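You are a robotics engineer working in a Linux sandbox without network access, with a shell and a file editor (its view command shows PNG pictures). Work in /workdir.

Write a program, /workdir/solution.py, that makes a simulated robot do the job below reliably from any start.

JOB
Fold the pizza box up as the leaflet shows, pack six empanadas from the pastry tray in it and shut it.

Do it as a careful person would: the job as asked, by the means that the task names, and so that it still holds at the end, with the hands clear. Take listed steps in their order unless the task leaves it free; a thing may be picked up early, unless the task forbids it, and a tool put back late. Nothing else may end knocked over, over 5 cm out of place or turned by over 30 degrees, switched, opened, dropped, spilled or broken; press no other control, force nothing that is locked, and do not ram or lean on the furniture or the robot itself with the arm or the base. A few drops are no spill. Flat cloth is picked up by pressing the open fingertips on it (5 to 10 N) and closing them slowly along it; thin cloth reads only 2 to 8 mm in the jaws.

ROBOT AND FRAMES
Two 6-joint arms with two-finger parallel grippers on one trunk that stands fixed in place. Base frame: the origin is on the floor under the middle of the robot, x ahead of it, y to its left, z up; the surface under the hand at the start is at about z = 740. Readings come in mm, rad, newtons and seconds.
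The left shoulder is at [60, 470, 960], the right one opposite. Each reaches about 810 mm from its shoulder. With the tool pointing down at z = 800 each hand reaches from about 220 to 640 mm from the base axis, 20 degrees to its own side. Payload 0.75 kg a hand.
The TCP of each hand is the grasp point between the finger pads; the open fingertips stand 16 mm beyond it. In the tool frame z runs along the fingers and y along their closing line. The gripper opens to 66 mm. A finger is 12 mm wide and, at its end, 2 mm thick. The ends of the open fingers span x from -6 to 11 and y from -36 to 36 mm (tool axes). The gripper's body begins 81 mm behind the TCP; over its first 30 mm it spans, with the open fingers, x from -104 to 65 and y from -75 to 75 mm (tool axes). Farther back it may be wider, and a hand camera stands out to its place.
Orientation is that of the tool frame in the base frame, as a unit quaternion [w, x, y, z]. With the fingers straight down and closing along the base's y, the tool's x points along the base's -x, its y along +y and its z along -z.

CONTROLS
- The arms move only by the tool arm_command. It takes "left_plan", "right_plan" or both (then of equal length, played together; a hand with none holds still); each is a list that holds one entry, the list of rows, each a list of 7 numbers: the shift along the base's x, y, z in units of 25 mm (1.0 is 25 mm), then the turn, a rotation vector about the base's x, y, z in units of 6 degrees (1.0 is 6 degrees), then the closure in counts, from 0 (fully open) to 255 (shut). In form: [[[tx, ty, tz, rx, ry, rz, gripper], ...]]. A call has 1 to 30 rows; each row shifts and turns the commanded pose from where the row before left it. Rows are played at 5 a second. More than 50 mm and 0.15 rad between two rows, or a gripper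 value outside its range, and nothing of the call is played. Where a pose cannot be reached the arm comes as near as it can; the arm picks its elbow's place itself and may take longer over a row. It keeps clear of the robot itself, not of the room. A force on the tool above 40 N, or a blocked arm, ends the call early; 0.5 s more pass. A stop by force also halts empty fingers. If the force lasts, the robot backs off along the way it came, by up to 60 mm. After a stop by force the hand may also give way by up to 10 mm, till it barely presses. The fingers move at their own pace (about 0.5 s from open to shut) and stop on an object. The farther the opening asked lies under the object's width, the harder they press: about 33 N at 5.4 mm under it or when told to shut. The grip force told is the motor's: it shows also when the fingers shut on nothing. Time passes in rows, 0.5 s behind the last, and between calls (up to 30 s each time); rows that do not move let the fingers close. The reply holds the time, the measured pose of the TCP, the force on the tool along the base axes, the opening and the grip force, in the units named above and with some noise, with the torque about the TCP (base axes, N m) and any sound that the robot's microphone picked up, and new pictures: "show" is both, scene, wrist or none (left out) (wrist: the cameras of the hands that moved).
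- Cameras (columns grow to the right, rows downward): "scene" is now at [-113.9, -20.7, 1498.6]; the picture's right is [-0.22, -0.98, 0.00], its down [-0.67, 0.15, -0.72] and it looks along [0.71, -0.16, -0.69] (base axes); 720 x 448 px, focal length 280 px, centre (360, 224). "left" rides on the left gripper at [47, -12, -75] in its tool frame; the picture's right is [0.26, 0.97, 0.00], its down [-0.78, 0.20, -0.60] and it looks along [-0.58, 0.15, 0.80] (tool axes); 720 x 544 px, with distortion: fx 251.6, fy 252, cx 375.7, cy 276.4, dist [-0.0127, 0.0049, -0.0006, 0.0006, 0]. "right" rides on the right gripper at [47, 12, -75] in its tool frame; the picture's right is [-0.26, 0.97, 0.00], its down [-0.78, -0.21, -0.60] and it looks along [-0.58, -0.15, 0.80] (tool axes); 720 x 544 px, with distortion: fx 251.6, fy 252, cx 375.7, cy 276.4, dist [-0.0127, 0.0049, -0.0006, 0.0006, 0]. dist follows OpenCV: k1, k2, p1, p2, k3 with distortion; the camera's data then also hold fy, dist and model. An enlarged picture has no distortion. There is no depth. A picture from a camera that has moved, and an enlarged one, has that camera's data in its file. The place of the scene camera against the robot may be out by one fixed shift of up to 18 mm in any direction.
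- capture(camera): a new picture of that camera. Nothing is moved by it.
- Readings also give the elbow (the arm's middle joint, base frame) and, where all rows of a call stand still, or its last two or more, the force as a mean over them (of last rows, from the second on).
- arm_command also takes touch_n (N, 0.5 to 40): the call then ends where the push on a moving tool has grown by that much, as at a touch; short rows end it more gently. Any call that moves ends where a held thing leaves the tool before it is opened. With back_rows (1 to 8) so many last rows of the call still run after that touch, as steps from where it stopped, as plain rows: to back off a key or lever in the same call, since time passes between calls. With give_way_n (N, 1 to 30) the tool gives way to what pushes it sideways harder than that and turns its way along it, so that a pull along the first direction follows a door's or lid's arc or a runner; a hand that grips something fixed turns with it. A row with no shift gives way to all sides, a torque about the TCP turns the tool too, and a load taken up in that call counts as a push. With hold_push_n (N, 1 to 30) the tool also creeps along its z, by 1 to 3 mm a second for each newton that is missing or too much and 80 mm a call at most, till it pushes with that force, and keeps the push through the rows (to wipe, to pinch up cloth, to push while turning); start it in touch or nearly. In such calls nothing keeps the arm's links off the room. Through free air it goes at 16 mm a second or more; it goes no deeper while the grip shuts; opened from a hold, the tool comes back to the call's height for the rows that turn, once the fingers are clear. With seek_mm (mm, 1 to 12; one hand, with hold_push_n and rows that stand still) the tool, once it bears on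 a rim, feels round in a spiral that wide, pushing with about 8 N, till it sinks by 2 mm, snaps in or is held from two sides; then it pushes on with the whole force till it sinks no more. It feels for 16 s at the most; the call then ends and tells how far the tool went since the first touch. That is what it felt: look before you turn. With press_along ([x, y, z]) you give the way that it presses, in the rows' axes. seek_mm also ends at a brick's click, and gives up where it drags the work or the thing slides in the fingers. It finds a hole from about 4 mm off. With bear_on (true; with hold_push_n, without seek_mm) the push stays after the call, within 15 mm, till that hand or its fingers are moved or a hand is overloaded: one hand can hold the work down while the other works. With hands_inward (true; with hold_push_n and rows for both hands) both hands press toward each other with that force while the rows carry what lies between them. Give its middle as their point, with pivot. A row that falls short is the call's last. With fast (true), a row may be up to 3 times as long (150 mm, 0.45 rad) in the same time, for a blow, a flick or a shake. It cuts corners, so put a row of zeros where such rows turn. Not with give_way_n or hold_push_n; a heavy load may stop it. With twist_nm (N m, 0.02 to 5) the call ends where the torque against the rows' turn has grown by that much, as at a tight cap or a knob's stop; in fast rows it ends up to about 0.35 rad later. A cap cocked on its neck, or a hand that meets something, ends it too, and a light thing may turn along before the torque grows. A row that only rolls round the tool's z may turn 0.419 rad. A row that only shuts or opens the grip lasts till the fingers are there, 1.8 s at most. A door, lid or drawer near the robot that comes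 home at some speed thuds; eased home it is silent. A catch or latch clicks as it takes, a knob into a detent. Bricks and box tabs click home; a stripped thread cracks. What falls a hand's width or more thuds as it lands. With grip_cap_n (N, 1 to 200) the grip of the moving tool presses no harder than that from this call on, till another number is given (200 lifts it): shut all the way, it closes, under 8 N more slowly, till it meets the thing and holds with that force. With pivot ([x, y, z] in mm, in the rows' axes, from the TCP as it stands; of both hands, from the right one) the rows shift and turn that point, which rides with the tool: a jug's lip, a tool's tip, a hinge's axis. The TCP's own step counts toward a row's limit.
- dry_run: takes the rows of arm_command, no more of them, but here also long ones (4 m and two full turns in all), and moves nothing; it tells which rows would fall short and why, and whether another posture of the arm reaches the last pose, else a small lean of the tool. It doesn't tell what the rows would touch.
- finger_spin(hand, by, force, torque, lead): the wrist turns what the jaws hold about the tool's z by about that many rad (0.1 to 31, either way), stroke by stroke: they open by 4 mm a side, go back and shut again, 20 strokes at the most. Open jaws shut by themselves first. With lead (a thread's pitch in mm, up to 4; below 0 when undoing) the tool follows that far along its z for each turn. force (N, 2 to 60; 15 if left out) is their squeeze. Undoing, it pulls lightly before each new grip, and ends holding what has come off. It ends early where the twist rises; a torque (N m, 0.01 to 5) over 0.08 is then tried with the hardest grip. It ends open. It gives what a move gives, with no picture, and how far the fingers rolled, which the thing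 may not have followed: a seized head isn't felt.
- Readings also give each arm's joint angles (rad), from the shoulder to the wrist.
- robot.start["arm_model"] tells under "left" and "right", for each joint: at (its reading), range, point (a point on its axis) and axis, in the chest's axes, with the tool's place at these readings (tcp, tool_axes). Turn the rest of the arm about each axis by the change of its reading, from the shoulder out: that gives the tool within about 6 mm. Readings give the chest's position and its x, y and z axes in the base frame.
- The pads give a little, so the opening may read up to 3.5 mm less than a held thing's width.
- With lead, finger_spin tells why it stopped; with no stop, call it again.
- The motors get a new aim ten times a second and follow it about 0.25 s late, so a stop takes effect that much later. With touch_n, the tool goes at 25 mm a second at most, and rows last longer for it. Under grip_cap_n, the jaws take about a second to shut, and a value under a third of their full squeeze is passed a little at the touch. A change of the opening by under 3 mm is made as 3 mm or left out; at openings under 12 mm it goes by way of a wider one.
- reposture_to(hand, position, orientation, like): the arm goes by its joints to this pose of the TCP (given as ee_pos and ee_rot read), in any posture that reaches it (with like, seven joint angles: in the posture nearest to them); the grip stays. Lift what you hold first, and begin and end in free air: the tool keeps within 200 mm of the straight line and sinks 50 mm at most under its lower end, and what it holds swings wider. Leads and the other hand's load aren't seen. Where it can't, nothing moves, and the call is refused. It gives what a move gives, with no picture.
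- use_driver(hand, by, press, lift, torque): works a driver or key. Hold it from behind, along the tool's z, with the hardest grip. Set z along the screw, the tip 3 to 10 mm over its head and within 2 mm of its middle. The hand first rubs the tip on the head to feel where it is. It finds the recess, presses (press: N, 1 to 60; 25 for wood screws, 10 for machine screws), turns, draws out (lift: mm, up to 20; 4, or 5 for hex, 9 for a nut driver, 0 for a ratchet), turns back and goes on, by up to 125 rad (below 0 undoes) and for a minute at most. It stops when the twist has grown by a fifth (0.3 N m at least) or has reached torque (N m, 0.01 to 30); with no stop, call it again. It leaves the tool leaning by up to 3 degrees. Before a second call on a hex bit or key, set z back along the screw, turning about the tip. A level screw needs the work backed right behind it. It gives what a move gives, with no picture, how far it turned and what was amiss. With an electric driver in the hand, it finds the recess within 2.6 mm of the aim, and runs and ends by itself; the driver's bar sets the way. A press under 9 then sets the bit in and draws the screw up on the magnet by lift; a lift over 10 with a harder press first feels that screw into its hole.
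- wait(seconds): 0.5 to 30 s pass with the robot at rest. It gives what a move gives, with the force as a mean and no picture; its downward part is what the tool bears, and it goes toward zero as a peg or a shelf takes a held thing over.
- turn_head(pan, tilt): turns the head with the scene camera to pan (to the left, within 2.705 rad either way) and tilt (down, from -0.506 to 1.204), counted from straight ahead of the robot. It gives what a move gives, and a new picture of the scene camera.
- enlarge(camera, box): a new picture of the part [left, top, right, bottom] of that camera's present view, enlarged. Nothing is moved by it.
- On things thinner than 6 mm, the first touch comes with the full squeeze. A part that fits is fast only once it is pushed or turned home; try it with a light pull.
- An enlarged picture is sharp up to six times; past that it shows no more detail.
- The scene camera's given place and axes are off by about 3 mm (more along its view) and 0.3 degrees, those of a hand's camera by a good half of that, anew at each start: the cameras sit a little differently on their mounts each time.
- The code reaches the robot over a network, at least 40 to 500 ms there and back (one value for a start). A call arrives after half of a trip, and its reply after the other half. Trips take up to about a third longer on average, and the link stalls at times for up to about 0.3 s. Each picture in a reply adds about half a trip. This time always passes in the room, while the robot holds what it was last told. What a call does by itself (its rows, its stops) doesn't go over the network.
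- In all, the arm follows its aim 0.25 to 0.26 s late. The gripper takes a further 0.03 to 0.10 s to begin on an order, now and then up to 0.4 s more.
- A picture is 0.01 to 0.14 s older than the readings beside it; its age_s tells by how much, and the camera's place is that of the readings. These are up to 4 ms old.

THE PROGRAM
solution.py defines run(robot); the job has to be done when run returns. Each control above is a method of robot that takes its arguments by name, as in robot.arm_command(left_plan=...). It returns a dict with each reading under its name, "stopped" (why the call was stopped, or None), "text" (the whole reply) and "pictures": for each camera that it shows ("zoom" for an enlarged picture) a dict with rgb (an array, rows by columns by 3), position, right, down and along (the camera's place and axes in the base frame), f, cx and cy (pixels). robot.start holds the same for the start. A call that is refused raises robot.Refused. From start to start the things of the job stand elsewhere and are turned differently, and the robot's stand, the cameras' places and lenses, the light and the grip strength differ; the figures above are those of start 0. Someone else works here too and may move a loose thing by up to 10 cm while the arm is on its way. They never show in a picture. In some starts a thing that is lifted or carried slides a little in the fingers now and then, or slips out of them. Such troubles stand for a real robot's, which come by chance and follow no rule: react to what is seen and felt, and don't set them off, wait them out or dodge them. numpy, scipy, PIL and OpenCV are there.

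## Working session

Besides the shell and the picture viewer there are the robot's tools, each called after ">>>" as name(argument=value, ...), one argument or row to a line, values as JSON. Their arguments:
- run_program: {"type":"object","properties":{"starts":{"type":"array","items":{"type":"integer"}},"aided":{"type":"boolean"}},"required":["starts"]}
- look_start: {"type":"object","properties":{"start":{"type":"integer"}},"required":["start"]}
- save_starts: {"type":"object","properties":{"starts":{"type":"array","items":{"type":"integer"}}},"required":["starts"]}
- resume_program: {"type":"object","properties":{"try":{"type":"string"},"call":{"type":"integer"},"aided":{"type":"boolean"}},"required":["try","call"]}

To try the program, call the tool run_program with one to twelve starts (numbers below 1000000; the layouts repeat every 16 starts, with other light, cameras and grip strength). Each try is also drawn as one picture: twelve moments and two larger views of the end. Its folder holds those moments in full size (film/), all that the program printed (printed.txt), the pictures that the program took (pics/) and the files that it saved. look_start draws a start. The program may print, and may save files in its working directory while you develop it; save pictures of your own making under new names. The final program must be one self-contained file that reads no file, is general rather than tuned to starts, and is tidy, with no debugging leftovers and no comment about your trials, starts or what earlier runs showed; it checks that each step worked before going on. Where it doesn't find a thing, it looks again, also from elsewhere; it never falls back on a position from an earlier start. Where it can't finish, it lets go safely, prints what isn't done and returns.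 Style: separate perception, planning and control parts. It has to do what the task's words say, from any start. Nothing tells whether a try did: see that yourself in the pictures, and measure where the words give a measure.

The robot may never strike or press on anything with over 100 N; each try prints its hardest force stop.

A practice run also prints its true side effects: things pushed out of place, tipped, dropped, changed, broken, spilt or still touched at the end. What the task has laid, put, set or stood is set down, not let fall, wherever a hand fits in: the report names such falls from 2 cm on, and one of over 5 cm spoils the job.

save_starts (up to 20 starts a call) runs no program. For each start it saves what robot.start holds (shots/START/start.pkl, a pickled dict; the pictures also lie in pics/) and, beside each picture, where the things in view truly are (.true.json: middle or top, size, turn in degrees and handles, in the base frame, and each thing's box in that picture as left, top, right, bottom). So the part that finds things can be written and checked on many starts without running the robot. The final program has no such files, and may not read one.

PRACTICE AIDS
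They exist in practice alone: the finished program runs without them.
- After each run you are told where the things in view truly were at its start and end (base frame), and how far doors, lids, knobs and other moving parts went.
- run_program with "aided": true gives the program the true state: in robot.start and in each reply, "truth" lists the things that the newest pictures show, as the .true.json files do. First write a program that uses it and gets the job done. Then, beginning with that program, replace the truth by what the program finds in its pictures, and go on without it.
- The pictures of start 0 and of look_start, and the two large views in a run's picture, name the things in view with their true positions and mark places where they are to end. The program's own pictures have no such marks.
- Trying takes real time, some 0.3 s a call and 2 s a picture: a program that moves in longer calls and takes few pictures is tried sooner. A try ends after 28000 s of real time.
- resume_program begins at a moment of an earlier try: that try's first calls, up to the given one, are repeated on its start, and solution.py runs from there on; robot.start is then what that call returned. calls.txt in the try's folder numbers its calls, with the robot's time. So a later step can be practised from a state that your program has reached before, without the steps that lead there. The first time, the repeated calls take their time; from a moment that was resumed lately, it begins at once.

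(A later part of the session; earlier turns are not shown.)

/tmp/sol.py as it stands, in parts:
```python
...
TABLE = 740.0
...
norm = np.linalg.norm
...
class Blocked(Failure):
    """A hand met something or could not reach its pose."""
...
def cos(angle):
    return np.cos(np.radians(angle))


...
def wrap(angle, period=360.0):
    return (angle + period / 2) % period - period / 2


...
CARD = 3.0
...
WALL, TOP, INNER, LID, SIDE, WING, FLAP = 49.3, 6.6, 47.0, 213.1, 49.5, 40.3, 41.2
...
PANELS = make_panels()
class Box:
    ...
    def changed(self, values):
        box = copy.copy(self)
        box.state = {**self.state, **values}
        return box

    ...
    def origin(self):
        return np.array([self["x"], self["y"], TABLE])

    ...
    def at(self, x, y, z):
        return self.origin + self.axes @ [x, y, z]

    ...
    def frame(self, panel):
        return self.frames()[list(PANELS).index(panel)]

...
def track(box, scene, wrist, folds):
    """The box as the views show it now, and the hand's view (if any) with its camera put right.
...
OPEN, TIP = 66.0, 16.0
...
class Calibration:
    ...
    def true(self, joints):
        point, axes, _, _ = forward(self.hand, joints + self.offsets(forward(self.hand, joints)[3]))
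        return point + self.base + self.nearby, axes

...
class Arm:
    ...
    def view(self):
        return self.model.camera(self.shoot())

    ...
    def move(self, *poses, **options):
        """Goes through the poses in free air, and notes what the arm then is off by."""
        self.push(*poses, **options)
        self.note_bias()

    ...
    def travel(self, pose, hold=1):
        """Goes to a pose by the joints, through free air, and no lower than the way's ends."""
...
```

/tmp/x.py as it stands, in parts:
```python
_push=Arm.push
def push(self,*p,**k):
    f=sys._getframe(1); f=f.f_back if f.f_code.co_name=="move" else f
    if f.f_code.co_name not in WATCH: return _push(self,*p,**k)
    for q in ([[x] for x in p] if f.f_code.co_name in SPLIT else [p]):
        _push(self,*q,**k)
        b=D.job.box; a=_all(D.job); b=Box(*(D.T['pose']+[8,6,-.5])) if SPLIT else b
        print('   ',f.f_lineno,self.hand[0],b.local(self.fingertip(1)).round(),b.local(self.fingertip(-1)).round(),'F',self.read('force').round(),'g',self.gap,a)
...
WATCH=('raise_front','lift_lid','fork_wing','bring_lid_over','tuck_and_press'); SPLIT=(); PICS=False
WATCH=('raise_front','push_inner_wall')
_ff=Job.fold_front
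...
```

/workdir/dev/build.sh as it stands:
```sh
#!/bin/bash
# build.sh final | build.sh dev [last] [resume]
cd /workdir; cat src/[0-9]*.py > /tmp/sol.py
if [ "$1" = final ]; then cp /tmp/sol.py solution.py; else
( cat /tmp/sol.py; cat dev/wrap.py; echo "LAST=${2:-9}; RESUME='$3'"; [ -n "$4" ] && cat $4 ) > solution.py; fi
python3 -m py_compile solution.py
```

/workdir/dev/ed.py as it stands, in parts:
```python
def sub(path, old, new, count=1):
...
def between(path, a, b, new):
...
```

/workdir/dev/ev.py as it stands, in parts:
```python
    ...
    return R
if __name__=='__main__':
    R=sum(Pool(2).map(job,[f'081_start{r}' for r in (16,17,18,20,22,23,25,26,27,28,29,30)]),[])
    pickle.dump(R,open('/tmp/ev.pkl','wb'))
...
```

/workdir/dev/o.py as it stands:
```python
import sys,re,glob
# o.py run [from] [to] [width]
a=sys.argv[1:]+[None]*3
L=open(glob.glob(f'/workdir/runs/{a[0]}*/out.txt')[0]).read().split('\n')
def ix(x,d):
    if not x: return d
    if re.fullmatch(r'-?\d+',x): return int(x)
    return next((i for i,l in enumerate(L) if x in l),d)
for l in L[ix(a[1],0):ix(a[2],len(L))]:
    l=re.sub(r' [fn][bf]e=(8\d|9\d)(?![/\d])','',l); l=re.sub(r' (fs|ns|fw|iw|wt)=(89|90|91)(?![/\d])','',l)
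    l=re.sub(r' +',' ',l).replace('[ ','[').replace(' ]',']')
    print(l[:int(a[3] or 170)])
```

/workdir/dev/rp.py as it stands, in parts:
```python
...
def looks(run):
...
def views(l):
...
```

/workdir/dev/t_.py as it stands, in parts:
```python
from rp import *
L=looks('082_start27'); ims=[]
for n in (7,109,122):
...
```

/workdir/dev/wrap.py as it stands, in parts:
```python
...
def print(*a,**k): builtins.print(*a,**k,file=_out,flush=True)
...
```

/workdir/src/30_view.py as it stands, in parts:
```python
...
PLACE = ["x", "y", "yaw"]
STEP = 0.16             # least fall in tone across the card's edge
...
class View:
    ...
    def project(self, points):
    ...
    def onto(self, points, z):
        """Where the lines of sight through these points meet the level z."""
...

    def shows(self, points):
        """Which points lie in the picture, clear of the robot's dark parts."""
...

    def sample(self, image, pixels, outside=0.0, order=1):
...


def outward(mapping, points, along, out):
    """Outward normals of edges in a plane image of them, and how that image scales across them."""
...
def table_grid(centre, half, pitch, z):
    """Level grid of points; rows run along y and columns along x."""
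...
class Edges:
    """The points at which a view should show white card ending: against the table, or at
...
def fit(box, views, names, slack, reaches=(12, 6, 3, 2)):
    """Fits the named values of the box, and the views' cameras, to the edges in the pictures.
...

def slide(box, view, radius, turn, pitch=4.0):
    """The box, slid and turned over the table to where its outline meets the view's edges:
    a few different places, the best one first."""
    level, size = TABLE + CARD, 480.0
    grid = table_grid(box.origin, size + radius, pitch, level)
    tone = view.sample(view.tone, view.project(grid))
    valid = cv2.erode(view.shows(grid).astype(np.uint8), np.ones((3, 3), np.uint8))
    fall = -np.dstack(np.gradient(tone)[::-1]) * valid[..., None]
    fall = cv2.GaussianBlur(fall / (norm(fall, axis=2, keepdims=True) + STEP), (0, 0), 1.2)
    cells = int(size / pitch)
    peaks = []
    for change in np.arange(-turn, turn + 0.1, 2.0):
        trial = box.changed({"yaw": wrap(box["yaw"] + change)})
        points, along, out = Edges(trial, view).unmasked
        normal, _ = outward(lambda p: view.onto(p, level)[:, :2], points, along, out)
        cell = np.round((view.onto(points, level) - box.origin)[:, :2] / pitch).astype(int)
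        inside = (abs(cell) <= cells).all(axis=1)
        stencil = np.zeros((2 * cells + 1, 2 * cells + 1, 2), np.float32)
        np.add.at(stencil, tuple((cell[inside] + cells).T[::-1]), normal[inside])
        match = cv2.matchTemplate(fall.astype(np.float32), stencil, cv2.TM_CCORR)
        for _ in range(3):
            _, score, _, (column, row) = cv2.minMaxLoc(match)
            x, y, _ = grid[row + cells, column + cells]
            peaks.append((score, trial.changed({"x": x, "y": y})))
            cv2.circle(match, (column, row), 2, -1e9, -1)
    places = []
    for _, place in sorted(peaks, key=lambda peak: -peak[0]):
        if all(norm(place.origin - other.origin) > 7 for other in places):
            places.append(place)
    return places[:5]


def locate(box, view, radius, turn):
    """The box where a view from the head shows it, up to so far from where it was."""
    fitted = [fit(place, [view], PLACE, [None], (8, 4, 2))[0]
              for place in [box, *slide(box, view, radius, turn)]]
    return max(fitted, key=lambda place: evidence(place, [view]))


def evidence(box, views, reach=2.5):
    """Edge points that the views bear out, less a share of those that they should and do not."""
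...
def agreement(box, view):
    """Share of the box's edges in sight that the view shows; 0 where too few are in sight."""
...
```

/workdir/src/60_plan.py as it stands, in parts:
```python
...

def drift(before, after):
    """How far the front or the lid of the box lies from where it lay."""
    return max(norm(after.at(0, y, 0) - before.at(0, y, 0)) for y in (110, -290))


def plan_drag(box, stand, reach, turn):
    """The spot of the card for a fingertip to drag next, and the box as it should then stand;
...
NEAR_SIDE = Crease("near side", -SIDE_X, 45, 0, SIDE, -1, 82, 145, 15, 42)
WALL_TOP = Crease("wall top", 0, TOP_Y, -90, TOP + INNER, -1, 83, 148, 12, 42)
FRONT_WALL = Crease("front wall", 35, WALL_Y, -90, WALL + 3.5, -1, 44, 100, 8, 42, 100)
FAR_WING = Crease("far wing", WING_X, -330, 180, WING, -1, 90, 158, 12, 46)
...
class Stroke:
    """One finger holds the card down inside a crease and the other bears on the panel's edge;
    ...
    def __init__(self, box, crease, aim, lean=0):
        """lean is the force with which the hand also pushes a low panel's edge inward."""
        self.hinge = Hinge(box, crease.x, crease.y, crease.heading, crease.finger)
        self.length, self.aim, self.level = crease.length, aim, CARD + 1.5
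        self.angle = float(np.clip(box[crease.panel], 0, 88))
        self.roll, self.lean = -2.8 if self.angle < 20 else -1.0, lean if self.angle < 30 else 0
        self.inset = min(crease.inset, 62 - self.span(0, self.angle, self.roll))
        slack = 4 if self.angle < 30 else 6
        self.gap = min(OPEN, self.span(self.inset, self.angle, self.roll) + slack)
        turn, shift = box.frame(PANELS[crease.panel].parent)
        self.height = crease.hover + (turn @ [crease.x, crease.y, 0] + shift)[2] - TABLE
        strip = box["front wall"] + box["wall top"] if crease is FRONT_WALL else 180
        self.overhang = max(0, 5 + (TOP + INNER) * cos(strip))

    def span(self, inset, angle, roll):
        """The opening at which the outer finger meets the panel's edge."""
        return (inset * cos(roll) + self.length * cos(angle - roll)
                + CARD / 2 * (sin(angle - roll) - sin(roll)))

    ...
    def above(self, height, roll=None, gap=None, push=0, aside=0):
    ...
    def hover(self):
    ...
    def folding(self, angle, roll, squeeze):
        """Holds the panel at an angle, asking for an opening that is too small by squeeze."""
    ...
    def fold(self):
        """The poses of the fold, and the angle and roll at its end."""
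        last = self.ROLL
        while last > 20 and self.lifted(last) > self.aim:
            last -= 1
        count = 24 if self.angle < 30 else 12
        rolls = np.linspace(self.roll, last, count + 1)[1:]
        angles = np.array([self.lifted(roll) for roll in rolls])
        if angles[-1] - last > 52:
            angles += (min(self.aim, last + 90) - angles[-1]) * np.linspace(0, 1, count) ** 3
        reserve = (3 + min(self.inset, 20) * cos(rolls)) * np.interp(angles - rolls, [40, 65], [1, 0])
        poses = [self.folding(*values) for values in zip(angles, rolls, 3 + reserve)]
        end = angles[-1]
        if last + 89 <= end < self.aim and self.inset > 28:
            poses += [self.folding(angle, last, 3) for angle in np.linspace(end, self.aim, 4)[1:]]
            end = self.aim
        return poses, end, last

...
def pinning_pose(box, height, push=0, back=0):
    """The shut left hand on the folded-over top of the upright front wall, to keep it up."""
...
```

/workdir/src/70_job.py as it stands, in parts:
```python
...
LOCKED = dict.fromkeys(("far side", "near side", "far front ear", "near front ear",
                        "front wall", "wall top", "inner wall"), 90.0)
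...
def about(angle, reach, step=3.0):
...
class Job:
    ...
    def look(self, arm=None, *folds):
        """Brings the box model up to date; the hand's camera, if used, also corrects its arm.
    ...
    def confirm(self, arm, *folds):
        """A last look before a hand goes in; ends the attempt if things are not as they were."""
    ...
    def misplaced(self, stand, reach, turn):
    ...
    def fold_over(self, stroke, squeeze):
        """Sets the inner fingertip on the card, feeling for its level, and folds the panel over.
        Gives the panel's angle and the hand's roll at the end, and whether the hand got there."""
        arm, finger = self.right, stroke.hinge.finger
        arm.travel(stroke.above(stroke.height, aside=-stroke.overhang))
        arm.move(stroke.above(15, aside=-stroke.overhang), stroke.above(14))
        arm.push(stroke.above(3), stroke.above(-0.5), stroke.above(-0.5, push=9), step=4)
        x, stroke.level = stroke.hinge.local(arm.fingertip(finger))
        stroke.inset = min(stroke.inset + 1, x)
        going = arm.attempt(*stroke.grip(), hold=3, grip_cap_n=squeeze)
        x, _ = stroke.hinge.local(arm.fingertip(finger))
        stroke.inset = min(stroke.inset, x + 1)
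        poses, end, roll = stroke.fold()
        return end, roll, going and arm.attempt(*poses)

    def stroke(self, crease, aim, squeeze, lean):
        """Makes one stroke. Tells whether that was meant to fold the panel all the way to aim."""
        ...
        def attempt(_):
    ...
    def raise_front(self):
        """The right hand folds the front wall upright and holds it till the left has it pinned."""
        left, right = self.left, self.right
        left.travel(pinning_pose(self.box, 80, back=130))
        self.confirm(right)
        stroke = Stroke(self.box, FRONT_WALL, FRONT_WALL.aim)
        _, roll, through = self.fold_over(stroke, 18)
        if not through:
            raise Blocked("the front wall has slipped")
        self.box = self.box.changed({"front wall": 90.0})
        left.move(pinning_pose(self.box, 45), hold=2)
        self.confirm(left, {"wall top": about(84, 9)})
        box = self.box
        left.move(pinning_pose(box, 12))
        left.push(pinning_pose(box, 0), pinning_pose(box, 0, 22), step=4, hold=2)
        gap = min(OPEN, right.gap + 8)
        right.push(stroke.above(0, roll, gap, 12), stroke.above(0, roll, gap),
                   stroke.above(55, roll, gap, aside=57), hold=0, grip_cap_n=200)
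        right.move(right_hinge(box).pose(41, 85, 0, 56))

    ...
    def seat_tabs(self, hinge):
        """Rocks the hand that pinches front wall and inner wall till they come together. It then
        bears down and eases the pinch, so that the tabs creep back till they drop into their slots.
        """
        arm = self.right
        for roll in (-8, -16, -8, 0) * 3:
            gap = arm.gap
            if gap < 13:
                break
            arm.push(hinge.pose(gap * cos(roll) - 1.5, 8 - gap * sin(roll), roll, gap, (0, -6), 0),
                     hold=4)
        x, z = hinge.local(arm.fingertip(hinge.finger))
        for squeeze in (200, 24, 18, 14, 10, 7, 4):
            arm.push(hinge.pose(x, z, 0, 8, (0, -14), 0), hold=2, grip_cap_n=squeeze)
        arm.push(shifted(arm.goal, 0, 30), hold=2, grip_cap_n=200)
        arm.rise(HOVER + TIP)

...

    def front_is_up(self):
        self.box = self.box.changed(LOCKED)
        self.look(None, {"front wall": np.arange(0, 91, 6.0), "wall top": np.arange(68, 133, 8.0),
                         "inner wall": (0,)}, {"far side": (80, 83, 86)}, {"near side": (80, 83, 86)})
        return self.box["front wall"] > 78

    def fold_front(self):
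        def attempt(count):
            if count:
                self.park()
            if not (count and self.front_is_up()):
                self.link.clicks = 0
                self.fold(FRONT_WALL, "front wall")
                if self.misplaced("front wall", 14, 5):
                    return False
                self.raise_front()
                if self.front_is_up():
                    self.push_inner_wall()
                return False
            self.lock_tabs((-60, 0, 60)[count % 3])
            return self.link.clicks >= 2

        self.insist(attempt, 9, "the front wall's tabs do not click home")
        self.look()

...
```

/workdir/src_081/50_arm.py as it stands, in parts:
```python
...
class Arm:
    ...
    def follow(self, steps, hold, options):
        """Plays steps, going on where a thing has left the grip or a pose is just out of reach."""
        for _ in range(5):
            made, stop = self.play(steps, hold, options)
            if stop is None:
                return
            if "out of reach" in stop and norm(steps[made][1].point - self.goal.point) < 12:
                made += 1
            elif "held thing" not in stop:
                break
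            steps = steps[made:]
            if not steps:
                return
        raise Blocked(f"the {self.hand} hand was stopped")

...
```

View /workdir/v/s.png

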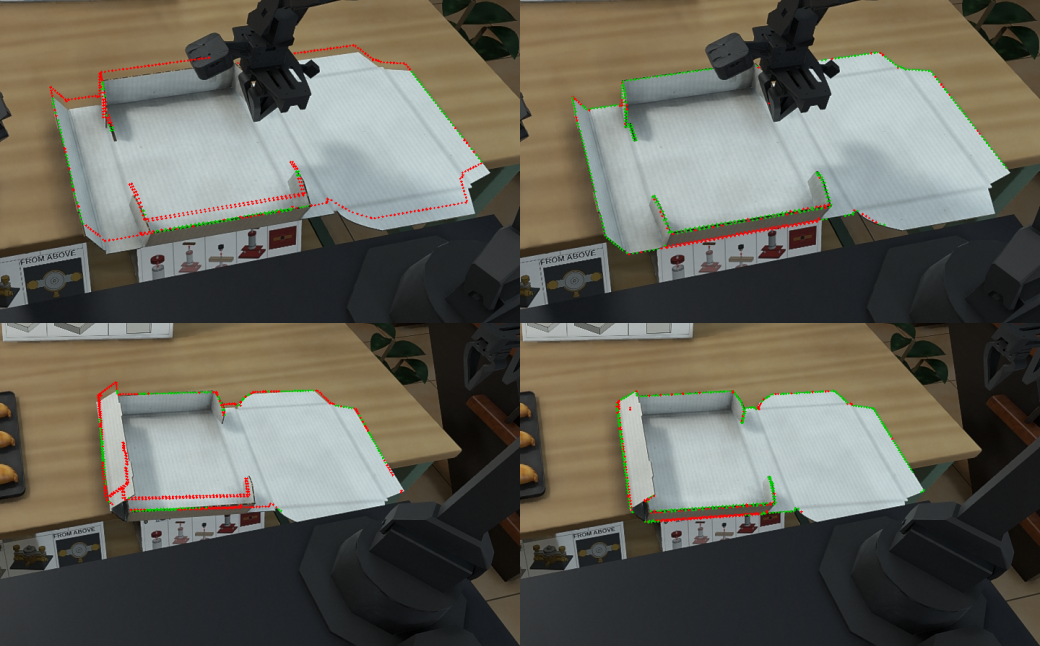

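```bash
cd /workdir/dev; cat > ev2.py <<'E'
from rp import *
from multiprocessing import Pool
cv2.setNumThreads(1)
def slides(box, view, radius, turn, pitch=4.0):
    level, size = TABLE + CARD, 480.0
    grid = table_grid(box.origin, size + radius, pitch, level); px=view.project(grid)
    valid = cv2.erode(view.shows(grid).astype(np.uint8), np.ones((3, 3), np.uint8))
    F=[]
    for k,neg in VAR:
        tone = view.sample((1-k)*view.tone+k*view.chroma, px)
        fall = -np.dstack(np.gradient(tone)[::-1]) * valid[..., None]
        fall=fall / (norm(fall, axis=2, keepdims=True) + STEP)
        f=np.dstack([fall,-fall]); f=np.maximum(f,neg*f)
        F.append(cv2.GaussianBlur(f, (0, 0), 1.2).astype(np.float32))
    cells = int(size / pitch); P=[[] for _ in F]
    for change in np.arange(-turn, turn + 0.1, 2.0):
        trial = box.changed({"yaw": wrap(box["yaw"] + change)})
        points, along, out = Edges(trial, view).unmasked
        normal, _ = outward(lambda p: view.onto(p, level)[:, :2], points, along, out)
        cell = np.round((view.onto(points, level) - box.origin)[:, :2] / pitch).astype(int)
        inside = (abs(cell) <= cells).all(axis=1)
        stencil = np.zeros((2 * cells + 1, 2 * cells + 1, 4), np.float32)
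        np.add.at(stencil, tuple((cell[inside] + cells).T[::-1]), np.maximum(np.c_[normal,-normal],0)[inside])
        for f,peaks in zip(F,P):
          match = cv2.matchTemplate(f, stencil, cv2.TM_CCORR)
          for _ in range(3):
            _, score, _, (column, row) = cv2.minMaxLoc(match)
            x, y, _ = grid[row + cells, column + cells]
            peaks.append((score, x,y,trial['yaw']))
            cv2.circle(match, (column, row), 2, -1e9, -1)
    return P
VAR=[(0,1),(0,.3),(0,0),(.6,1),(.6,.3),(1,1)]
def job(r):
    R=[]; L=looks(r); ns=list(L)[8::14] if r[:3]=='081' else [7,109,122]
    for n in ns:
        l=L[n]
        if not hasattr(l,'true') or not l.sf: continue
        s,_=views(l); t=l.after if r[:3]=='081' else l.true.changed({'x':l.true['x']+3.8,'y':l.true['y']+2.7})
        m=[]
        for P in slides(l.before,s,120,12):
            P=np.array(P); d=norm(P[:,1:3]-t.origin[:2],axis=1); g=(d<8)&(abs(P[:,3]-t['yaw'])<2.6); b=d>12
            m.append(P[g,0].max(initial=0)/P[b,0].max())
        R.append((r,n,m))
    return R
if __name__=='__main__':
    R=sum(Pool(2).map(job,[f'081_start{r}' for r in (16,17,18,20,22,23,25,26,27,28,29,30)]+['082_start27']),[])
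    M=np.array([r[2] for r in R]); np.set_printoptions(precision=2)
    for p in (2,5,10,25,50): print(p,np.percentile(M,p,0))
    for r in R:
        if min(r[2])<1.03: print(r[0],r[1],np.array(r[2]))
E
time python3 ev2.py | tail -32
```

```text
2 [0.63 0.93 1.01 0.82 1.   0.91]
5 [0.78 1.03 1.09 0.95 1.06 1.  ]
10 [0.97 1.19 1.22 1.08 1.21 1.13]
25 [1.33 1.39 1.38 1.38 1.42 1.43]
50 [1.55 1.54 1.53 1.62 1.58 1.63]
081_start17 202 [0.94 1.23 1.24 1.25 1.29 1.37]
081_start20 219 [1.02 1.2  1.27 1.1  1.27 1.22]
081_start20 286 [0.   0.99 1.08 0.85 1.04 0.93]
081_start20 357 [1.   1.26 1.34 1.1  1.34 1.22]
081_start20 493 [0.73 0.93 1.01 0.85 1.01 1.01]
081_start20 766 [0.97 1.2  1.28 1.18 1.32 1.31]
081_start27 194 [0.76 1.14 1.06 0.95 1.17 1.  ]
081_start27 277 [0.99 1.21 1.29 1.09 1.28 1.21]
081_start27 352 [0.89 1.13 1.21 0.96 1.19 1.06]
081_start27 450 [0.97 1.19 1.23 1.05 1.19 1.06]
081_start27 684 [0.76 0.94 1.01 0.82 1.   0.91]
081_start30 420 [0.94 1.02 1.22 0.96 1.03 1.  ]
082_start27 7 [0.9  1.1  1.18 0.97 1.17 1.07]
082_start27 109 [0.62 0.79 0.76 0.   0.   0.67]
082_start27 122 [0.   0.   0.74 0.   0.   0.  ]
real	0m39.900s
user	1m14.026s
sys	0m0.404s
```

```bash
cd /workdir; cat > /tmp/e.py <<'E'
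import sys; sys.path.insert(0,'dev')
from ed import *
sub('v','''    fall = cv2.GaussianBlur(fall / (norm(fall, axis=2, keepdims=True) + STEP), (0, 0), 1.2)
''','''    fall = cv2.GaussianBlur(four_ways(fall / (norm(fall, axis=2, keepdims=True) + STEP)), (0, 0), 1.2)
''')
sub('v','2 * cells + 1, 2), np.float32)','2 * cells + 1, 4), np.float32)')
sub('v','.T[::-1]), normal[inside])','.T[::-1]), four_ways(normal[inside]))')
sub('v','''        for _ in range(3):
            _, score''','''        for _ in range(5):
            _, score''')
sub('v','cv2.circle(match, (column, row), 2, -1e9, -1)','cv2.circle(match, (column, row), 3, -1e9, -1)')
sub('v','other.origin) > 7 for','other.origin) > 9 for')
sub('v','return places[:5]','return places[:9]')
sub('v','''def slide(box''','''def four_ways(vectors):
    """The parts of plane vectors along +x, +y, -x and -y."""
    return np.maximum(np.concatenate([vectors, -vectors], axis=-1), 0)


def slide(box''')
sub('v','''    fitted = [fit(place, [view], PLACE, [None], (8, 4, 2))[0]
              for place in [box, *slide(box, view, radius, turn)]]
    return max(fitted, key=lambda place: evidence(place, [view]))
''','''    def settled(place):
        return fit(place, [view], PLACE, [None], (8, 4, 2))[0]

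    places = [settled(box)]
    if agreement(places[0], view) < 0.65 or drift(box, places[0]) > 3:
        places += map(settled, slide(box, view, radius, turn))
    return max(places, key=lambda place: evidence(place, [view]))
''')
sub('p','''def drift(before, after):
    """How far the front or the lid of the box lies from where it lay."""
    return max(norm(after.at(0, y, 0) - before.at(0, y, 0)) for y in (110, -290))


''','')
sub('v','''def locate(box''','''def drift(before, after):
    """How far the front or the lid of the box lies from where it lay."""
    return max(norm(after.at(0, y, 0) - before.at(0, y, 0)) for y in (110, -290))


def locate(box''')
sub('p','WALL + 3.5, -1, 44, 100, 8, 42, 100)','WALL + 3.5, -1, 44, 91, 8, 42, 100)')
sub('j','''        _, roll, through = self.fold_over(stroke, 18)
        if not through:
            raise Blocked("the front wall has slipped")
''','''        end, roll, through = self.fold_over(stroke, 18)
        if not (through and right.attempt(*(stroke.folding(end, more, 3)
                                            for more in np.linspace(roll, stroke.ROLL, 8)))):
            raise Blocked("the front wall has slipped")
''')
sub('j','''        gap = min(OPEN, right.gap + 8)
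''','''        roll, gap = stroke.ROLL, min(OPEN, right.gap + 8)
''')
E
python3 /tmp/e.py; cd dev;  cat > t_.py <<'E'
from rp import *
L=looks('082_start27'); ims=[]
for n in (7,109,122):
    l=L[n]; s,w=views(l); t0=time.time(); b,_=track(l.before,s,None,l.rest[0]); print(n,b.origin,l.true.origin,agreement(b,s),time.time()-t0)
E
python3 t_.py; grep -n "def src" -A8 data.py
```

```text
7 [ 394.5 -308.9  740. ] [ 390.6 -311.6  740. ] 0.69587505 0.6576406955718994
109 [ 391.3 -273.1  740. ] [ 388.2 -275.9  740. ] 0.62037486 1.4230623245239258
122 [ 395.6 -288.3  740. ] [ 391.3 -290.7  740. ] 0.63414425 1.4285671710968018
4:def src(*pats):
5-    g={}
6-    for f in sorted(glob.glob('/workdir/src/[0-9]*.py')): exec(compile(open(f).read(),f,'exec'),g)
7-    return g
8-def loadpic(p):
9-    c=json.load(open(p[:-4]+'.json')); c['rgb']=np.array(Image.open(p).convert('RGB')); return c
10-NAME={'left':'far','right':'near'}
11-def myname(n):
12-    n=n.replace('pizza box ','').replace('lid wing','wing').replace('lid flap','flap')
```

```bash
cd /workdir; bash dev/build.sh dev 4 /workdir/runs/081_start27/ck3.pkl /tmp/x.py
```

```text
(no output)
```

>>> resume_program(
  try="081_start27",
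  call=411,
  aided=true,
)

```text
start 27: the program ran to its end; ended at 2194 s after 533 calls; force stops 0; side effects: none; picture: runs/083_start27/film.png
truly, at the start (base frame, mm): pizza box middle [484.0, -330.0, 741.0], turned 177.0 degrees; empanada middle [588.0, 171.0, 758.0], turned -89.0 degrees; pizza box inside top [484.0, -331.0, 743.0], turned 177.0 degrees; empanada middle [422.0, 175.0, 758.0], turned -87.0 degrees; empanada middle [505.0, 173.0, 758.0], turned -93.0 degrees; empanada middle [502.0, 57.0, 758.0], turned -88.0 degrees; empanada middle [419.0, 59.0, 758.0], turned -94.0 degrees; empanada middle [585.0, 55.0, 758.0], turned -95.0 degrees; pizza box front wall middle [492.0, -194.0, 741.0], turned to -0.0 degrees (shut 90.0, open 0.0); pizza box right side middle [334.0, -321.0, 741.0], turned to 0.0 degrees (shut 90.0, open 0.0); pizza box right front ear middle [342.0, -184.0, 741.0], turned to 0.0 degrees (shut 90.0, open 0.0); pizza box wall top middle [494.0, -166.0, 741.0], turned to -0.0 degrees (shut 90.0, open 0.0); pizza box inner wall middle [496.0, -139.0, 741.0], turned to 0.0 degrees (shut 90.0, open 0.0); pizza box back wall middle [476.0, -466.0, 741.0], turned to -0.0 degrees (shut 90.0, open 0.0); pizza box right back ear middle [326.0, -456.0, 741.0], turned to 0.0 degrees (shut 90.0, open 0.0); pizza box left side middle [635.0, -339.0, 741.0], turned to 0.0 degrees (shut 90.0, open 0.0)
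truly, at the end (base frame, mm): pizza box middle [408.0, -277.0, 742.0], turned 179.0 degrees; empanada middle [588.0, 171.0, 758.0], turned -89.0 degrees; pizza box inside top [408.0, -279.0, 743.0], turned 179.0 degrees; empanada middle [422.0, 175.0, 758.0], turned -87.0 degrees; empanada middle [505.0, 173.0, 758.0], turned -93.0 degrees; empanada middle [502.0, 57.0, 758.0], turned -88.0 degrees; empanada middle [419.0, 59.0, 758.0], turned -94.0 degrees; empanada middle [585.0, 55.0, 758.0], turned -95.0 degrees; pizza box wall top middle [411.0, -169.0, 791.0], turned to 82.0 degrees (shut 90.0, open 0.0); pizza box right front ear middle [313.0, -166.0, 767.0], turned to 89.6 degrees (shut 90.0, open 0.0); pizza box inner wall middle [410.0, -173.0, 767.0], turned to 97.1 degrees (shut 90.0, open 0.0); pizza box front wall middle [411.0, -165.0, 766.0], turned to 89.5 degrees (shut 90.0, open 0.0); pizza box right side middle [281.0, -274.0, 766.0], turned to 89.0 degrees (shut 90.0, open 0.0); pizza box left side middle [535.0, -281.0, 766.0], turned to 88.8 degrees (shut 90.0, open 0.0); pizza box right back ear middle [305.0, -386.0, 766.0], turned to 82.5 degrees (shut 90.0, open 0.0); pizza box back wall middle [404.0, -413.0, 742.0], turned to -0.0 degrees (shut 90.0, open 0.0)
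truly, parts that move: pizza box front wall turns from 90 (shut) to 0 (open) degrees: -0 at the start, -0 to 92.5 on the way, 89.5 at the end; pizza box right side turns from 90 (shut) to 0 (open) degrees: 0 at the start, 0 to 90.5 on the way, 89 at the end; pizza box right front ear turns from 90 (shut) to 0 (open) degrees: 0 at the start, 0 to 112.8 on the way, 89.6 at the end; pizza box wall top turns from 90 (shut) to 0 (open) degrees: -0 at the start, -0 to 130.9 on the way, 82 at the end; pizza box inner wall turns from 90 (shut) to 0 (open) degrees: 0 at the start, 0 to 108 on the way, 97.1 at the end; pizza box back wall turns from 90 (shut) to 0 (open) degrees: -0 at the start, -3.2 to 2.5 on the way, -0 at the end; pizza box right back ear turns from 90 (shut) to 0 (open) degrees: 0 at the start, 0 to 82.9 on the way, 82.5 at the end; pizza box left side turns from 90 (shut) to 0 (open) degrees: 0 at the start, 0 to 90.5 on the way, 88.8 at the end
```

```bash
cd /workdir; python3 dev/o.py 083_start27 12 200 200
```

```text
 look#41 405,-268,-0 e[3.5 2.6 -0.] s0.57 w0.46 [-4.1 -0. 3.8] fw=15/21 
 stroke front wall aim 91 sq 11 full False
 look#52 403,-274,-0 e[3.5 2.6 -0.] s0.64 w0.56 [0.2 0.6 0.9] fw=37/40 
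 stroke front wall aim 91 sq 10 full True
 look#63 404,-275,0 e[4.9 2.5 -0.2] s0.52 w0.51 [-1.1 -3.7 7.8] fw=50/53 
 look#66 404,-275,0 e[4.9 2.6 -0.2] s0.53 w0.52 [-1.2 -3.5 7.9] 
 1568 l [-54. 98. 99.] [-54. 98. 99.] F [-3. 10. 0.] g 0.0 fs=84 iw=16 ns=84 wt=64 [399.3 -274.1 0.]
 look#76 406,-271,-0 e[6.1 3. -0.4] s0.46 w0.55 [0.7 0.2 0.3] wt=85/64 WRONG
 1571 l [-57. 99. 64.] [-57. 99. 64.] F [1. -1. 2.] g 0.0 fs=84 iw=16 ns=84 wt=64 [399.4 -274.4 0.2]
 1572 l [-56. 99. 55.] [-56. 99. 55.] F [5. -6. 19.] g 0.0 fs=88 iw=16 ns=88 wt=80 [399.4 -274.4 0.2]
 1574 r [32. 68. 105.] [33. 25. 62.] F [4. 2. -2.] g 60.5 iw=20 wt=97 [399.4 -274.4 0.2]
 1576 r [80. 131. 87.] [80. 74. 86.] F [-6. -4. -1.] g 57.6 iw=20 wt=97 [399.4 -274.4 0.2]
 raised iw=20 wt=97 [399.4 -274.4 0.2]
 look#86 403,-272,0 e[3.7 2.4 -0.1] s0.64 fw=91/90 wt=99/97 iw=89/20 fs=91/90 ns=90/90 WRONG
 1582 r [79. 127. 55.] [79. 69. 55.] F [2. 2. 2.] g 57.6 iw=20 wt=97 [399.4 -274.2 0.1]
 1583 r [78. 114. 25.] [78. 77. 25.] F [-3. -0. 9.] g 37.6 iw=36 wt=98 [399.6 -273.8 0.4]
 stop#91 held push_inner_wall:1585
 1585 l [-51. 224. 162.] [-51. 224. 162.] F [3. -5. -1.] g 0.0 iw=37 wt=98 [399.6 -273.8 0.4]
 stop#95 held push_inner_wall:1589
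 1589 r [77. 111. 19.] [77. 78. 19.] F [-0. 0. 4.] g 33.7 iw=44 wt=98 [399.2 -276.8 0.5]
 stop#98 held push_inner_wall:1589
 1589 r [79. 112. 19.] [79. 82. 19.] F [-5. -4. 4.] g 29.8 iw=50 wt=98 [400.8 -275.6 0.1]
 1589 r [82. 113. 17.] [82. 88. 17.] F [-6. -6. 9.] g 24.7 iw=57 wt=99 [402.2 -275. -0.]
 1589 r [82. 113. 17.] [82. 89. 16.] F [-5. -5. 10.] g 24.3 iw=58 wt=98 [402.8 -274.8 0.]
 1590 r [82. 113. 17.] [82. 90. 17.] F [-2. -3. 1.] g 23.5 iw=60 wt=98 [402.8 -274.2 0.]
 pushed fs=87 fw=54 iw=35 ns=87 wt=77 [406.8 -280.8 -0.5]
 look#136 410,-278,-0 e[3. 2.6 -0.] s0.66 fw=51/54 wt=155/77 iw=-56/35 fs=86/87 ns=87/87 WRONG
 look#139 410,-278,-0 e[3.1 2.6 -0.] s0.63 
 look#143 403,-263,-1 e[3. 2.7 0.1] s0.62 
 placed front wall in 7
 look#146 403,-263,-0 e[3. 2.4 0.1] s0.64 w0.53 [-1.2 0.1 0.8] fw=50/53 
 look#150 403,-263,-0 e[3. 2.4 0.2] s0.64 w0.55 [-0.5 0.1 0.] 
 1568 l [-54. 98. 99.] [-54. 98. 99.] F [-4. 8. 0.] g 0.0 fs=86 iw=34 ns=87 wt=67 [400.4 -266.4 -0.7]
 look#160 403,-264,-1 e[2.5 2.8 0.2] s0.59 w0.56 [-0.3 -0.8 0.] wt=154/67 WRONG
 1571 l [-54. 99. 63.] [-54. 99. 63.] F [0. -1. 2.] g 0.0 fs=86 iw=34 ns=87 wt=67 [400.4 -266.4 -0.7]
 1572 l [-58. 99. 50.] [-58. 99. 50.] F [5. -8. 20.] g 0.0 iw=37 wt=97 [400.4 -266.4 -0.7]
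 1574 r [37. 70. 104.] [37. 27. 61.] F [4. 1. -3.] g 60.5 fw=88 iw=24 wt=96 [393. -271.4 -4.2]
 1576 r [80. 128. 85.] [80. 70. 85.] F [-6. -5. 0.] g 57.5 fw=88 iw=24 wt=97 [393. -271.4 -4.2]
 raised fw=88 iw=24 wt=97 [393. -271.4 -4.2]
 look#170 396,-268,-4 e[3.5 2.9 0.1] s0.59 fw=91/88 wt=116/97 iw=-18/24 fs=90/90 ns=89/90 WRONG
 1582 r [79. 125. 54.] [79. 67. 54.] F [2. 1. 1.] g 57.5 fw=88 iw=24 wt=97 [393. -271.2 -4.1]
 1583 r [79. 116. 20.] [80. 78. 20.] F [-0. 1. 3.] g 37.4 fw=88 iw=44 wt=97 [393.2 -270.6 -3.9]
 1585 l [-55. 228. 144.] [-55. 228. 144.] F [4. -6. -2.] g 0.0 fw=88 iw=44 wt=96 [392.6 -269.8 -4.3]
 stop#177 held push_inner_wall:1589
 1589 r [78. 113. 20.] [78. 80. 20.] F [6. 4. -3.] g 33.2 bw=1 fw=88 iw=52 wt=97 [392. -271.6 -4.]
 stop#180 held push_inner_wall:1589
 1589 r [78. 112. 16.] [78. 83. 16.] F [1. -0. 1.] g 29.1 iw=57 wt=97 [391.6 -273. -4.]
 stop#183 held push_inner_wall:1589
 1589 r [79. 110. 13.] [79. 86. 13.] F [-3. -4. 8.] g 23.8 iw=63 wt=96 [392. -274.4 -4.2]
 1589 r [81. 113. 13.] [80. 89. 13.] F [-6. -6. 7.] g 24.1 iw=63 wt=96 [393.2 -272. -4.1]
 1590 r [81. 114. 14.] [81. 91. 14.] F [1. 0. 1.] g 23.6 iw=64 wt=96 [394. -270. -4.1]
 pushed fs=87 fw=54 iw=37 ns=87 wt=76 [398. -277.8 -5.2]
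 look#219 402,-275,-5 e[4.1 2.6 0.2] s0.65 fw=51/54 wt=155/76 iw=-51/37 fs=88/87 ns=86/87 WRONG
 look#221 402,-275,-5 e[4. 2.5 -0.1] s0.65 
 look#225 432,-271,-1 e[4.1 2.6 -0.2] s0.74 
 look#227 432,-271,-1 e[4.1 2.6 -0.1] s0.72 
 look#231 402,-263,-1 e[4.1 2.7 0.1] s0.63 
 placed front wall in 12
 look#234 402,-264,-1 e[4.2 2.5 0.1] s0.68 w0.74 [1. 0.5 -1.2] fw=51/54 
 look#238 402,-264,-1 e[4.3 2.4 0.1] s0.67 w0.72 [0.3 0.2 -0.6] 
 1568 l [-54. 98. 97.] [-54. 98. 97.] F [-4. 9. 1.] g 0.0 fs=86 iw=38 ns=87 wt=65 [397.4 -268. -0.8]
 look#248 401,-265,-1 e[3.5 2.6 0.2] s0.57 w0.59 [-0.3 -0.2 0.1] wt=155/65 WRONG
 1571 l [-56. 99. 66.] [-56. 99. 66.] F [0. -2. 2.] g 0.0 fs=86 iw=38 ns=87 wt=65 [397.4 -268. -0.8]
 1572 l [-58. 100. 51.] [-58. 100. 51.] F [4. -7. 19.] g 0.0 iw=38 wt=97 [397.4 -268. -0.8]
 1574 r [37. 70. 105.] [37. 27. 61.] F [6. 1. -4.] g 61.4 fw=87 iw=23 wt=95 [385.4 -276. -6.4]
 1576 r [81. 125. 87.] [81. 70. 86.] F [-6. -5. 0.] g 55.4 fw=87 iw=23 wt=96 [385.2 -275.8 -6.6]
 raised fw=87 iw=23 wt=96 [385. -275.8 -6.6]
 look#258 389,-273,-7 e[3.9 2.6 0.1] s0.61 fw=90/87 wt=78/96 iw=78/23 fs=90/90 ns=89/90 WRONG
 1582 r [80. 126. 57.] [80. 70. 57.] F [8. 4. -1.] g 55.4 fw=87 iw=23 wt=96 [385. -275.6 -6.6]
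 1583 r [76. 115. 19.] [76. 76. 19.] F [-4. -0. 5.] g 38.1 fw=88 iw=44 wt=97 [384.4 -275.2 -6.9]
 1585 l [-55. 229. 143.] [-55. 229. 143.] F [4. -6. -3.] g 0.0 fw=88 iw=45 wt=97 [383.2 -274.8 -7.2]
 1589 r [75. 110. 10.] [75. 76. 11.] F [6. 3. -0.] g 33.3 fw=88 iw=53 wt=97 [382.2 -278.6 -7.1]
 stop#267 held push_inner_wall:1589
 1589 r [75. 109. 6.] [75. 81. 7.] F [2. 2. 2.] g 28.2 iw=60 wt=97 [382.8 -279.4 -7.1]
 1589 r [79. 113. 10.] [79. 87. 10.] F [-5. -3. 1.] g 26.5 iw=62 wt=97 [386.8 -275. -7.2]
 1589 r [80. 114. 10.] [80. 88. 9.] F [-3. -3. 2.] g 26.2 iw=62 wt=97 [387.6 -274. -7.3]
 1590 r [80. 114. 10.] [79. 89. 9.] F [-2. -1. -0.] g 25.7 iw=64 wt=96 [387.2 -274. -7.2]
 pushed bw=1 fs=88 fw=54 iw=38 ns=88 wt=75 [393.6 -282.7 -7.5]
 look#305 398,-280,-7 e[4. 2.5 0.] s0.68 fw=51/54 wt=155/75 iw=-52/38 fs=88/88 ns=87/88 WRONG
 look#307 398,-280,-7 e[3.9 2.4 0.1] s0.67 
 look#311 441,-270,-2 e[4.1 2.5 -0.1] s0.71 
 look#313 441,-270,-2 e[4.1 2.5 -0.1] s0.71 
 look#317 405,-264,-2 e[3.9 2.8 0.] s0.65 
 placed front wall in 12
 look#320 405,-264,-2 e[3.8 2.7 -0.] s0.66 w0.61 [-0.3 0.2 -0.4] fw=51/54 
 look#324 405,-264,-2 e[3.9 2.7 -0.] s0.67 w0.69 [0.2 0.3 -0.6] 
 1568 l [-55. 100. 99.] [-55. 100. 99.] F [-4. 8. 1.] g 0.0 fs=86 iw=38 ns=87 wt=66 [402. -266.6 -1.6]
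 look#334 405,-264,-2 e[3.3 2.8 -0.] s0.57 w0.53 [-0.4 -0.1 -0.4] wt=153/66 WRONG
 1571 l [-56. 101. 61.] [-56. 101. 61.] F [-2. 5. 2.] g 0.0 fs=86 iw=38 ns=87 wt=66 [402. -266.6 -1.6]
 1572 l [-57. 99. 51.] [-57. 99. 51.] F [4. -8. 17.] g 0.0 iw=41 wt=96 [402. -266.6 -1.6]
 1574 r [37. 70. 102.] [37. 26. 58.] F [4. 1. -4.] g 61.7 iw=35 wt=97 [401.8 -266.4 -1.6]
 1576 r [81. 126. 85.] [81. 70. 84.] F [-7. -5. -0.] g 55.8 iw=35 wt=97 [401.8 -266.4 -1.6]
 raised iw=35 wt=97 [401.8 -266.4 -1.6]
 look#344 406,-263,-2 e[3.8 2.9 -0.1] s0.59 fw=91/89 wt=116/97 iw=-18/35 fs=91/90 ns=89/90 WRONG
 1582 r [80. 128. 56.] [80. 72. 56.] F [0. 0. 1.] g 55.8 iw=35 wt=97 [401.6 -266.4 -1.7]
 1583 r [75. 112. 18.] [75. 75. 18.] F [-3. -1. 4.] g 37.6 iw=44 wt=97 [401.2 -266.6 -2.]
 1585 l [-54. 226. 146.] [-54. 226. 146.] F [3. -6. -2.] g 0.0 iw=46 wt=96 [401. -267.4 -2.]
 1589 r [75. 108. 9.] [75. 75. 9.] F [6. 3. 0.] g 33.3 fw=88 iw=55 wt=96 [401.4 -271.2 -1.8]
 1589 r [75. 108. 6.] [75. 79. 7.] F [-2. -3. 4.] g 28.9 iw=60 wt=97 [401.4 -271.8 -1.8]
 1589 r [78. 109. 4.] [78. 82. 4.] F [-8. -6. 9.] g 27.0 iw=63 wt=96 [403.4 -269.6 -1.9]
 1589 r [78. 109. 4.] [78. 82. 4.] F [-9. -7. 11.] g 26.7 iw=63 wt=96 [403.8 -269.6 -2.]
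 1590 r [80. 110. 4.] [79. 84. 4.] F [-1. -2. 6.] g 26.4 iw=63 wt=96 [404.8 -268.6 -2.]
 pushed bw=2 fw=88 iw=61 wt=93 [409.6 -269.6 -2.2]
 look#390 414,-252,-8 e[4.1 2.1 -0.1] s0.66 fw=51/54 wt=158/72 iw=-55/42 fs=89/88 ns=87/88 WRONG
 look#392 414,-252,-8 e[4.1 2. 0.] s0.65 
 look#396 457,-245,-1 e[4. 2.6 -0.1] s0.74 
 look#398 457,-244,-1 e[3.9 2.5 -0.1] s0.72 
 look#402 405,-264,-1 e[4.1 2.6 0.] s0.61 
 placed front wall in 12
 look#405 405,-264,-1 e[4. 2.3 0.] s0.66 w0.69 [-0.1 0. -0.3] fw=51/54 
 look#409 405,-264,-1 e[4. 2.3 -0.] s0.66 w0.72 [-0.1 0.2 -0.3] 
 1568 l [-55. 100. 98.] [-55. 100. 98.] F [-4. 8. 1.] g 0.0 fs=86 iw=43 ns=87 wt=63 [400.6 -269. -1.3]
 look#419 404,-267,-1 e[3.2 2.5 0.2] s0.57 w0.59 [0.2 2.2 -0.] wt=160/63 WRONG
 1571 l [-54. 98. 64.] [-54. 98. 64.] F [-3. 5. 2.] g 0.0 fs=86 iw=43 ns=87 wt=63 [400.6 -268.9 -1.3]
 1572 l [-56. 99. 51.] [-56. 99. 51.] F [8. -11. 17.] g 0.0 iw=45 wt=93 [400.6 -269. -1.3]
 1574 r [36. 71. 105.] [36. 28. 62.] F [4. 1. -2.] g 61.5 iw=36 wt=97 [400.6 -268.8 -1.3]
 1576 r [80. 124. 86.] [80. 69. 86.] F [-6. -4. 1.] g 55.4 iw=36 wt=97 [400.6 -268.8 -1.3]
 raised iw=36 wt=97 [400.6 -268.8 -1.3]
 look#429 404,-266,-1 e[3.8 2.6 0.1] s0.64 fw=90/90 wt=77/97 iw=77/36 fs=91/90 ns=89/90 WRONG
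 1582 r [80. 126. 57.] [80. 70. 57.] F [2. 0. 2.] g 55.4 iw=36 wt=97 [400.6 -268.8 -1.3]
 1583 r [77. 112. 15.] [78. 75. 15.] F [0. 1. 2.] g 36.9 iw=47 wt=97 [399.6 -269.4 -1.7]
 1585 l [-54. 229. 142.] [-54. 229. 142.] F [3. -5. -1.] g 0.0 fw=88 iw=48 wt=96 [399.6 -269.8 -1.8]
 1589 r [75. 110. 7.] [75. 76. 8.] F [6. 4. -0.] g 33.5 fw=88 iw=55 wt=96 [398.4 -272.2 -1.3]
 1589 r [75. 109. 4.] [75. 79. 5.] F [-2. -2. 3.] g 29.6 iw=60 wt=96 [398.6 -273. -1.3]
 1589 r [77. 110. 4.] [77. 83. 5.] F [-4. -3. 8.] g 26.7 iw=64 wt=96 [400.8 -271.6 -1.6]
 1589 r [78. 110. 4.] [77. 84. 5.] F [-7. -7. 12.] g 26.4 iw=64 wt=96 [401.2 -271.4 -1.6]
 1590 r [78. 112. 4.] [78. 87. 5.] F [-3. -2. 0.] g 24.5 iw=72 [401.6 -270.2 -1.3]
 pushed iw=93 wt=76 [403. -275. -1.7]
 look#475 407,-273,-2 e[3.7 2.4 0.1] s0.68 fw=90/89 wt=96/76 iw=92/93 fs=90/90 ns=89/90 WRONG
 look#479 406,-272,-2 e[2.9 2.6 0.1] s0.65 w0.86 [-0.6 -1.1 -0.6] 
 look#496 411,-272,-1 e[2.8 2.3 0.1] s0.65 w0.78 [-0.4 -0.3 -0.3] 
 look#507 412,-272,-2 e[3.4 2.4 0.1] s0.68 fw=90/89 wt=99/72 iw=89/102 fs=89/89 ns=89/90 WRONG
 look#511 411,-272,-2 e[2.8 2.3 -0.] s0.66 w0.79 [0.1 -0.9 0.1] 
 !!#519 heard: click, click
 look#526 410,-275,-2 e[2.2 2.5 0.] s0.62 w0.91 [-0. 0.1 -0.2] 
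 look#530 410,-275,-1 e[2.2 2.5 0.1] s0.66 
CK4 call 531 t 2192 real 1675 iw=97 wt=82 [407.8 -277.4 -1.6]
DONE ([], [])
END real 1676 cpu 51
```

```bash
cd /workdir; cat > /tmp/e.py <<'E'
import sys; sys.path.insert(0,'dev')
from ed import *
sub('p','TOP + INNER, -1, 83, 148, 12, 42)','TOP + INNER, -1, 63, 110, 15, 42)')
between('p','        self.inset = min(crease.inset, 62','    def span(self','''        self.inset = min(crease.inset, 62 - self.span(0, self.angle, self.roll))
        slack = 4 if self.angle < 30 else 6
        self.gap, self.berth = min(OPEN, self.span(self.inset, self.angle, self.roll) + slack), 0
        if crease is FRONT_WALL:    # its bent top may overhang it; the hand comes down beyond that
            overhang = WALL * cos(self.angle) + (TOP + INNER) * cos(self.angle + box["wall top"])
            self.inset = min(self.inset, OPEN - overhang)
            self.berth = max(0, self.inset + overhang + 12 - OPEN)
        turn, shift = box.frame(PANELS[crease.panel].parent)
        self.height = crease.hover + (turn @ [crease.x, crease.y, 0] + shift)[2] - TABLE

''')
sub('p','reserve = (3 + min(self.inset, 20) * cos(rolls)) * np.interp(angles - rolls, [40, 65], [1, 0])','''reserve = 3 + np.clip(self.inset, 6, 20) * cos(rolls)
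        reserve *= np.interp(angles - rolls, [40, 65], [1, 0])''')
sub('j','stroke.overhang','stroke.berth',2)
sub('j','''        left.travel(pinning_pose(self.box, 80, back=130))
        self.confirm(right)
''','''        right.travel(Stroke(self.box, FRONT_WALL, FRONT_WALL.aim).hover())
        left.travel(pinning_pose(self.box, 80, back=130))
        self.confirm(right)
''')
sub('j','''        self.box = self.box.changed({"front wall": 90.0})
''','''        self.box = self.box.changed({"front wall": 90.0, "wall top": min(self.box["wall top"], 95)})
''')
sub('j','self.confirm(left, {"wall top": about(84, 9)})','self.confirm(left, {"wall top": about(self.box["wall top"], 15)})')
sub('j','''        left.move(pinning_pose(box, 12))
        left.push(pinning_pose(box, 0), pinning_pose(box, 0, 22), step=4, hold=2)
''','''        left.move(pinning_pose(box, 16))
        left.push(pinning_pose(box, 3), pinning_pose(box, 0, 22), step=4, hold=2)
''')
between('j','        roll, gap = stroke.ROLL','        right.move(right_hinge','''        right.push(stroke.above(0, stroke.ROLL, right.gap + 4, 12),
                   stroke.above(0, stroke.ROLL, right.gap + 4),
                   *(stroke.above(height, stroke.ROLL, OPEN, aside=aside)
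                     for aside, height in ((11, 1), (23, 13), (62, 40))), hold=0, grip_cap_n=200)
''')
between('j','    def front_is_up','    def fold_front','''    def front_is_up(self):
        self.box = self.box.changed(LOCKED)
        self.look(None, {"front wall": np.arange(36, 91, 6.0), "wall top": np.arange(56, 137, 8.0),
                         "inner wall": (0,)}, {"far side": (80, 83, 86)}, {"near side": (80, 83, 86)})
        up = self.box["front wall"] > 78
        self.box = self.box.changed(LOCKED if up else {
            "wall top": self.box["wall top"] + self.box["inner wall"], "inner wall": 0})
        return up

''')
sub('j','''                if self.misplaced("front wall", 14, 5):
                    return False
''','''                self.place("front wall", 14, 5)
''')
sub('j','for roll in (-8, -16, -8, 0) * 3:','for roll in (-8, -16, -8, 0) * 4:')
E
python3 /tmp/e.py; sed -i "s/^WATCH=('raise_front','push_inner_wall')/WATCH=('raise_front','seat_tabs')/" /tmp/x.py; bash dev/build.sh dev 4 /workdir/runs/081_start27/ck3.pkl /tmp/x.py
```

```text
(no output)
```

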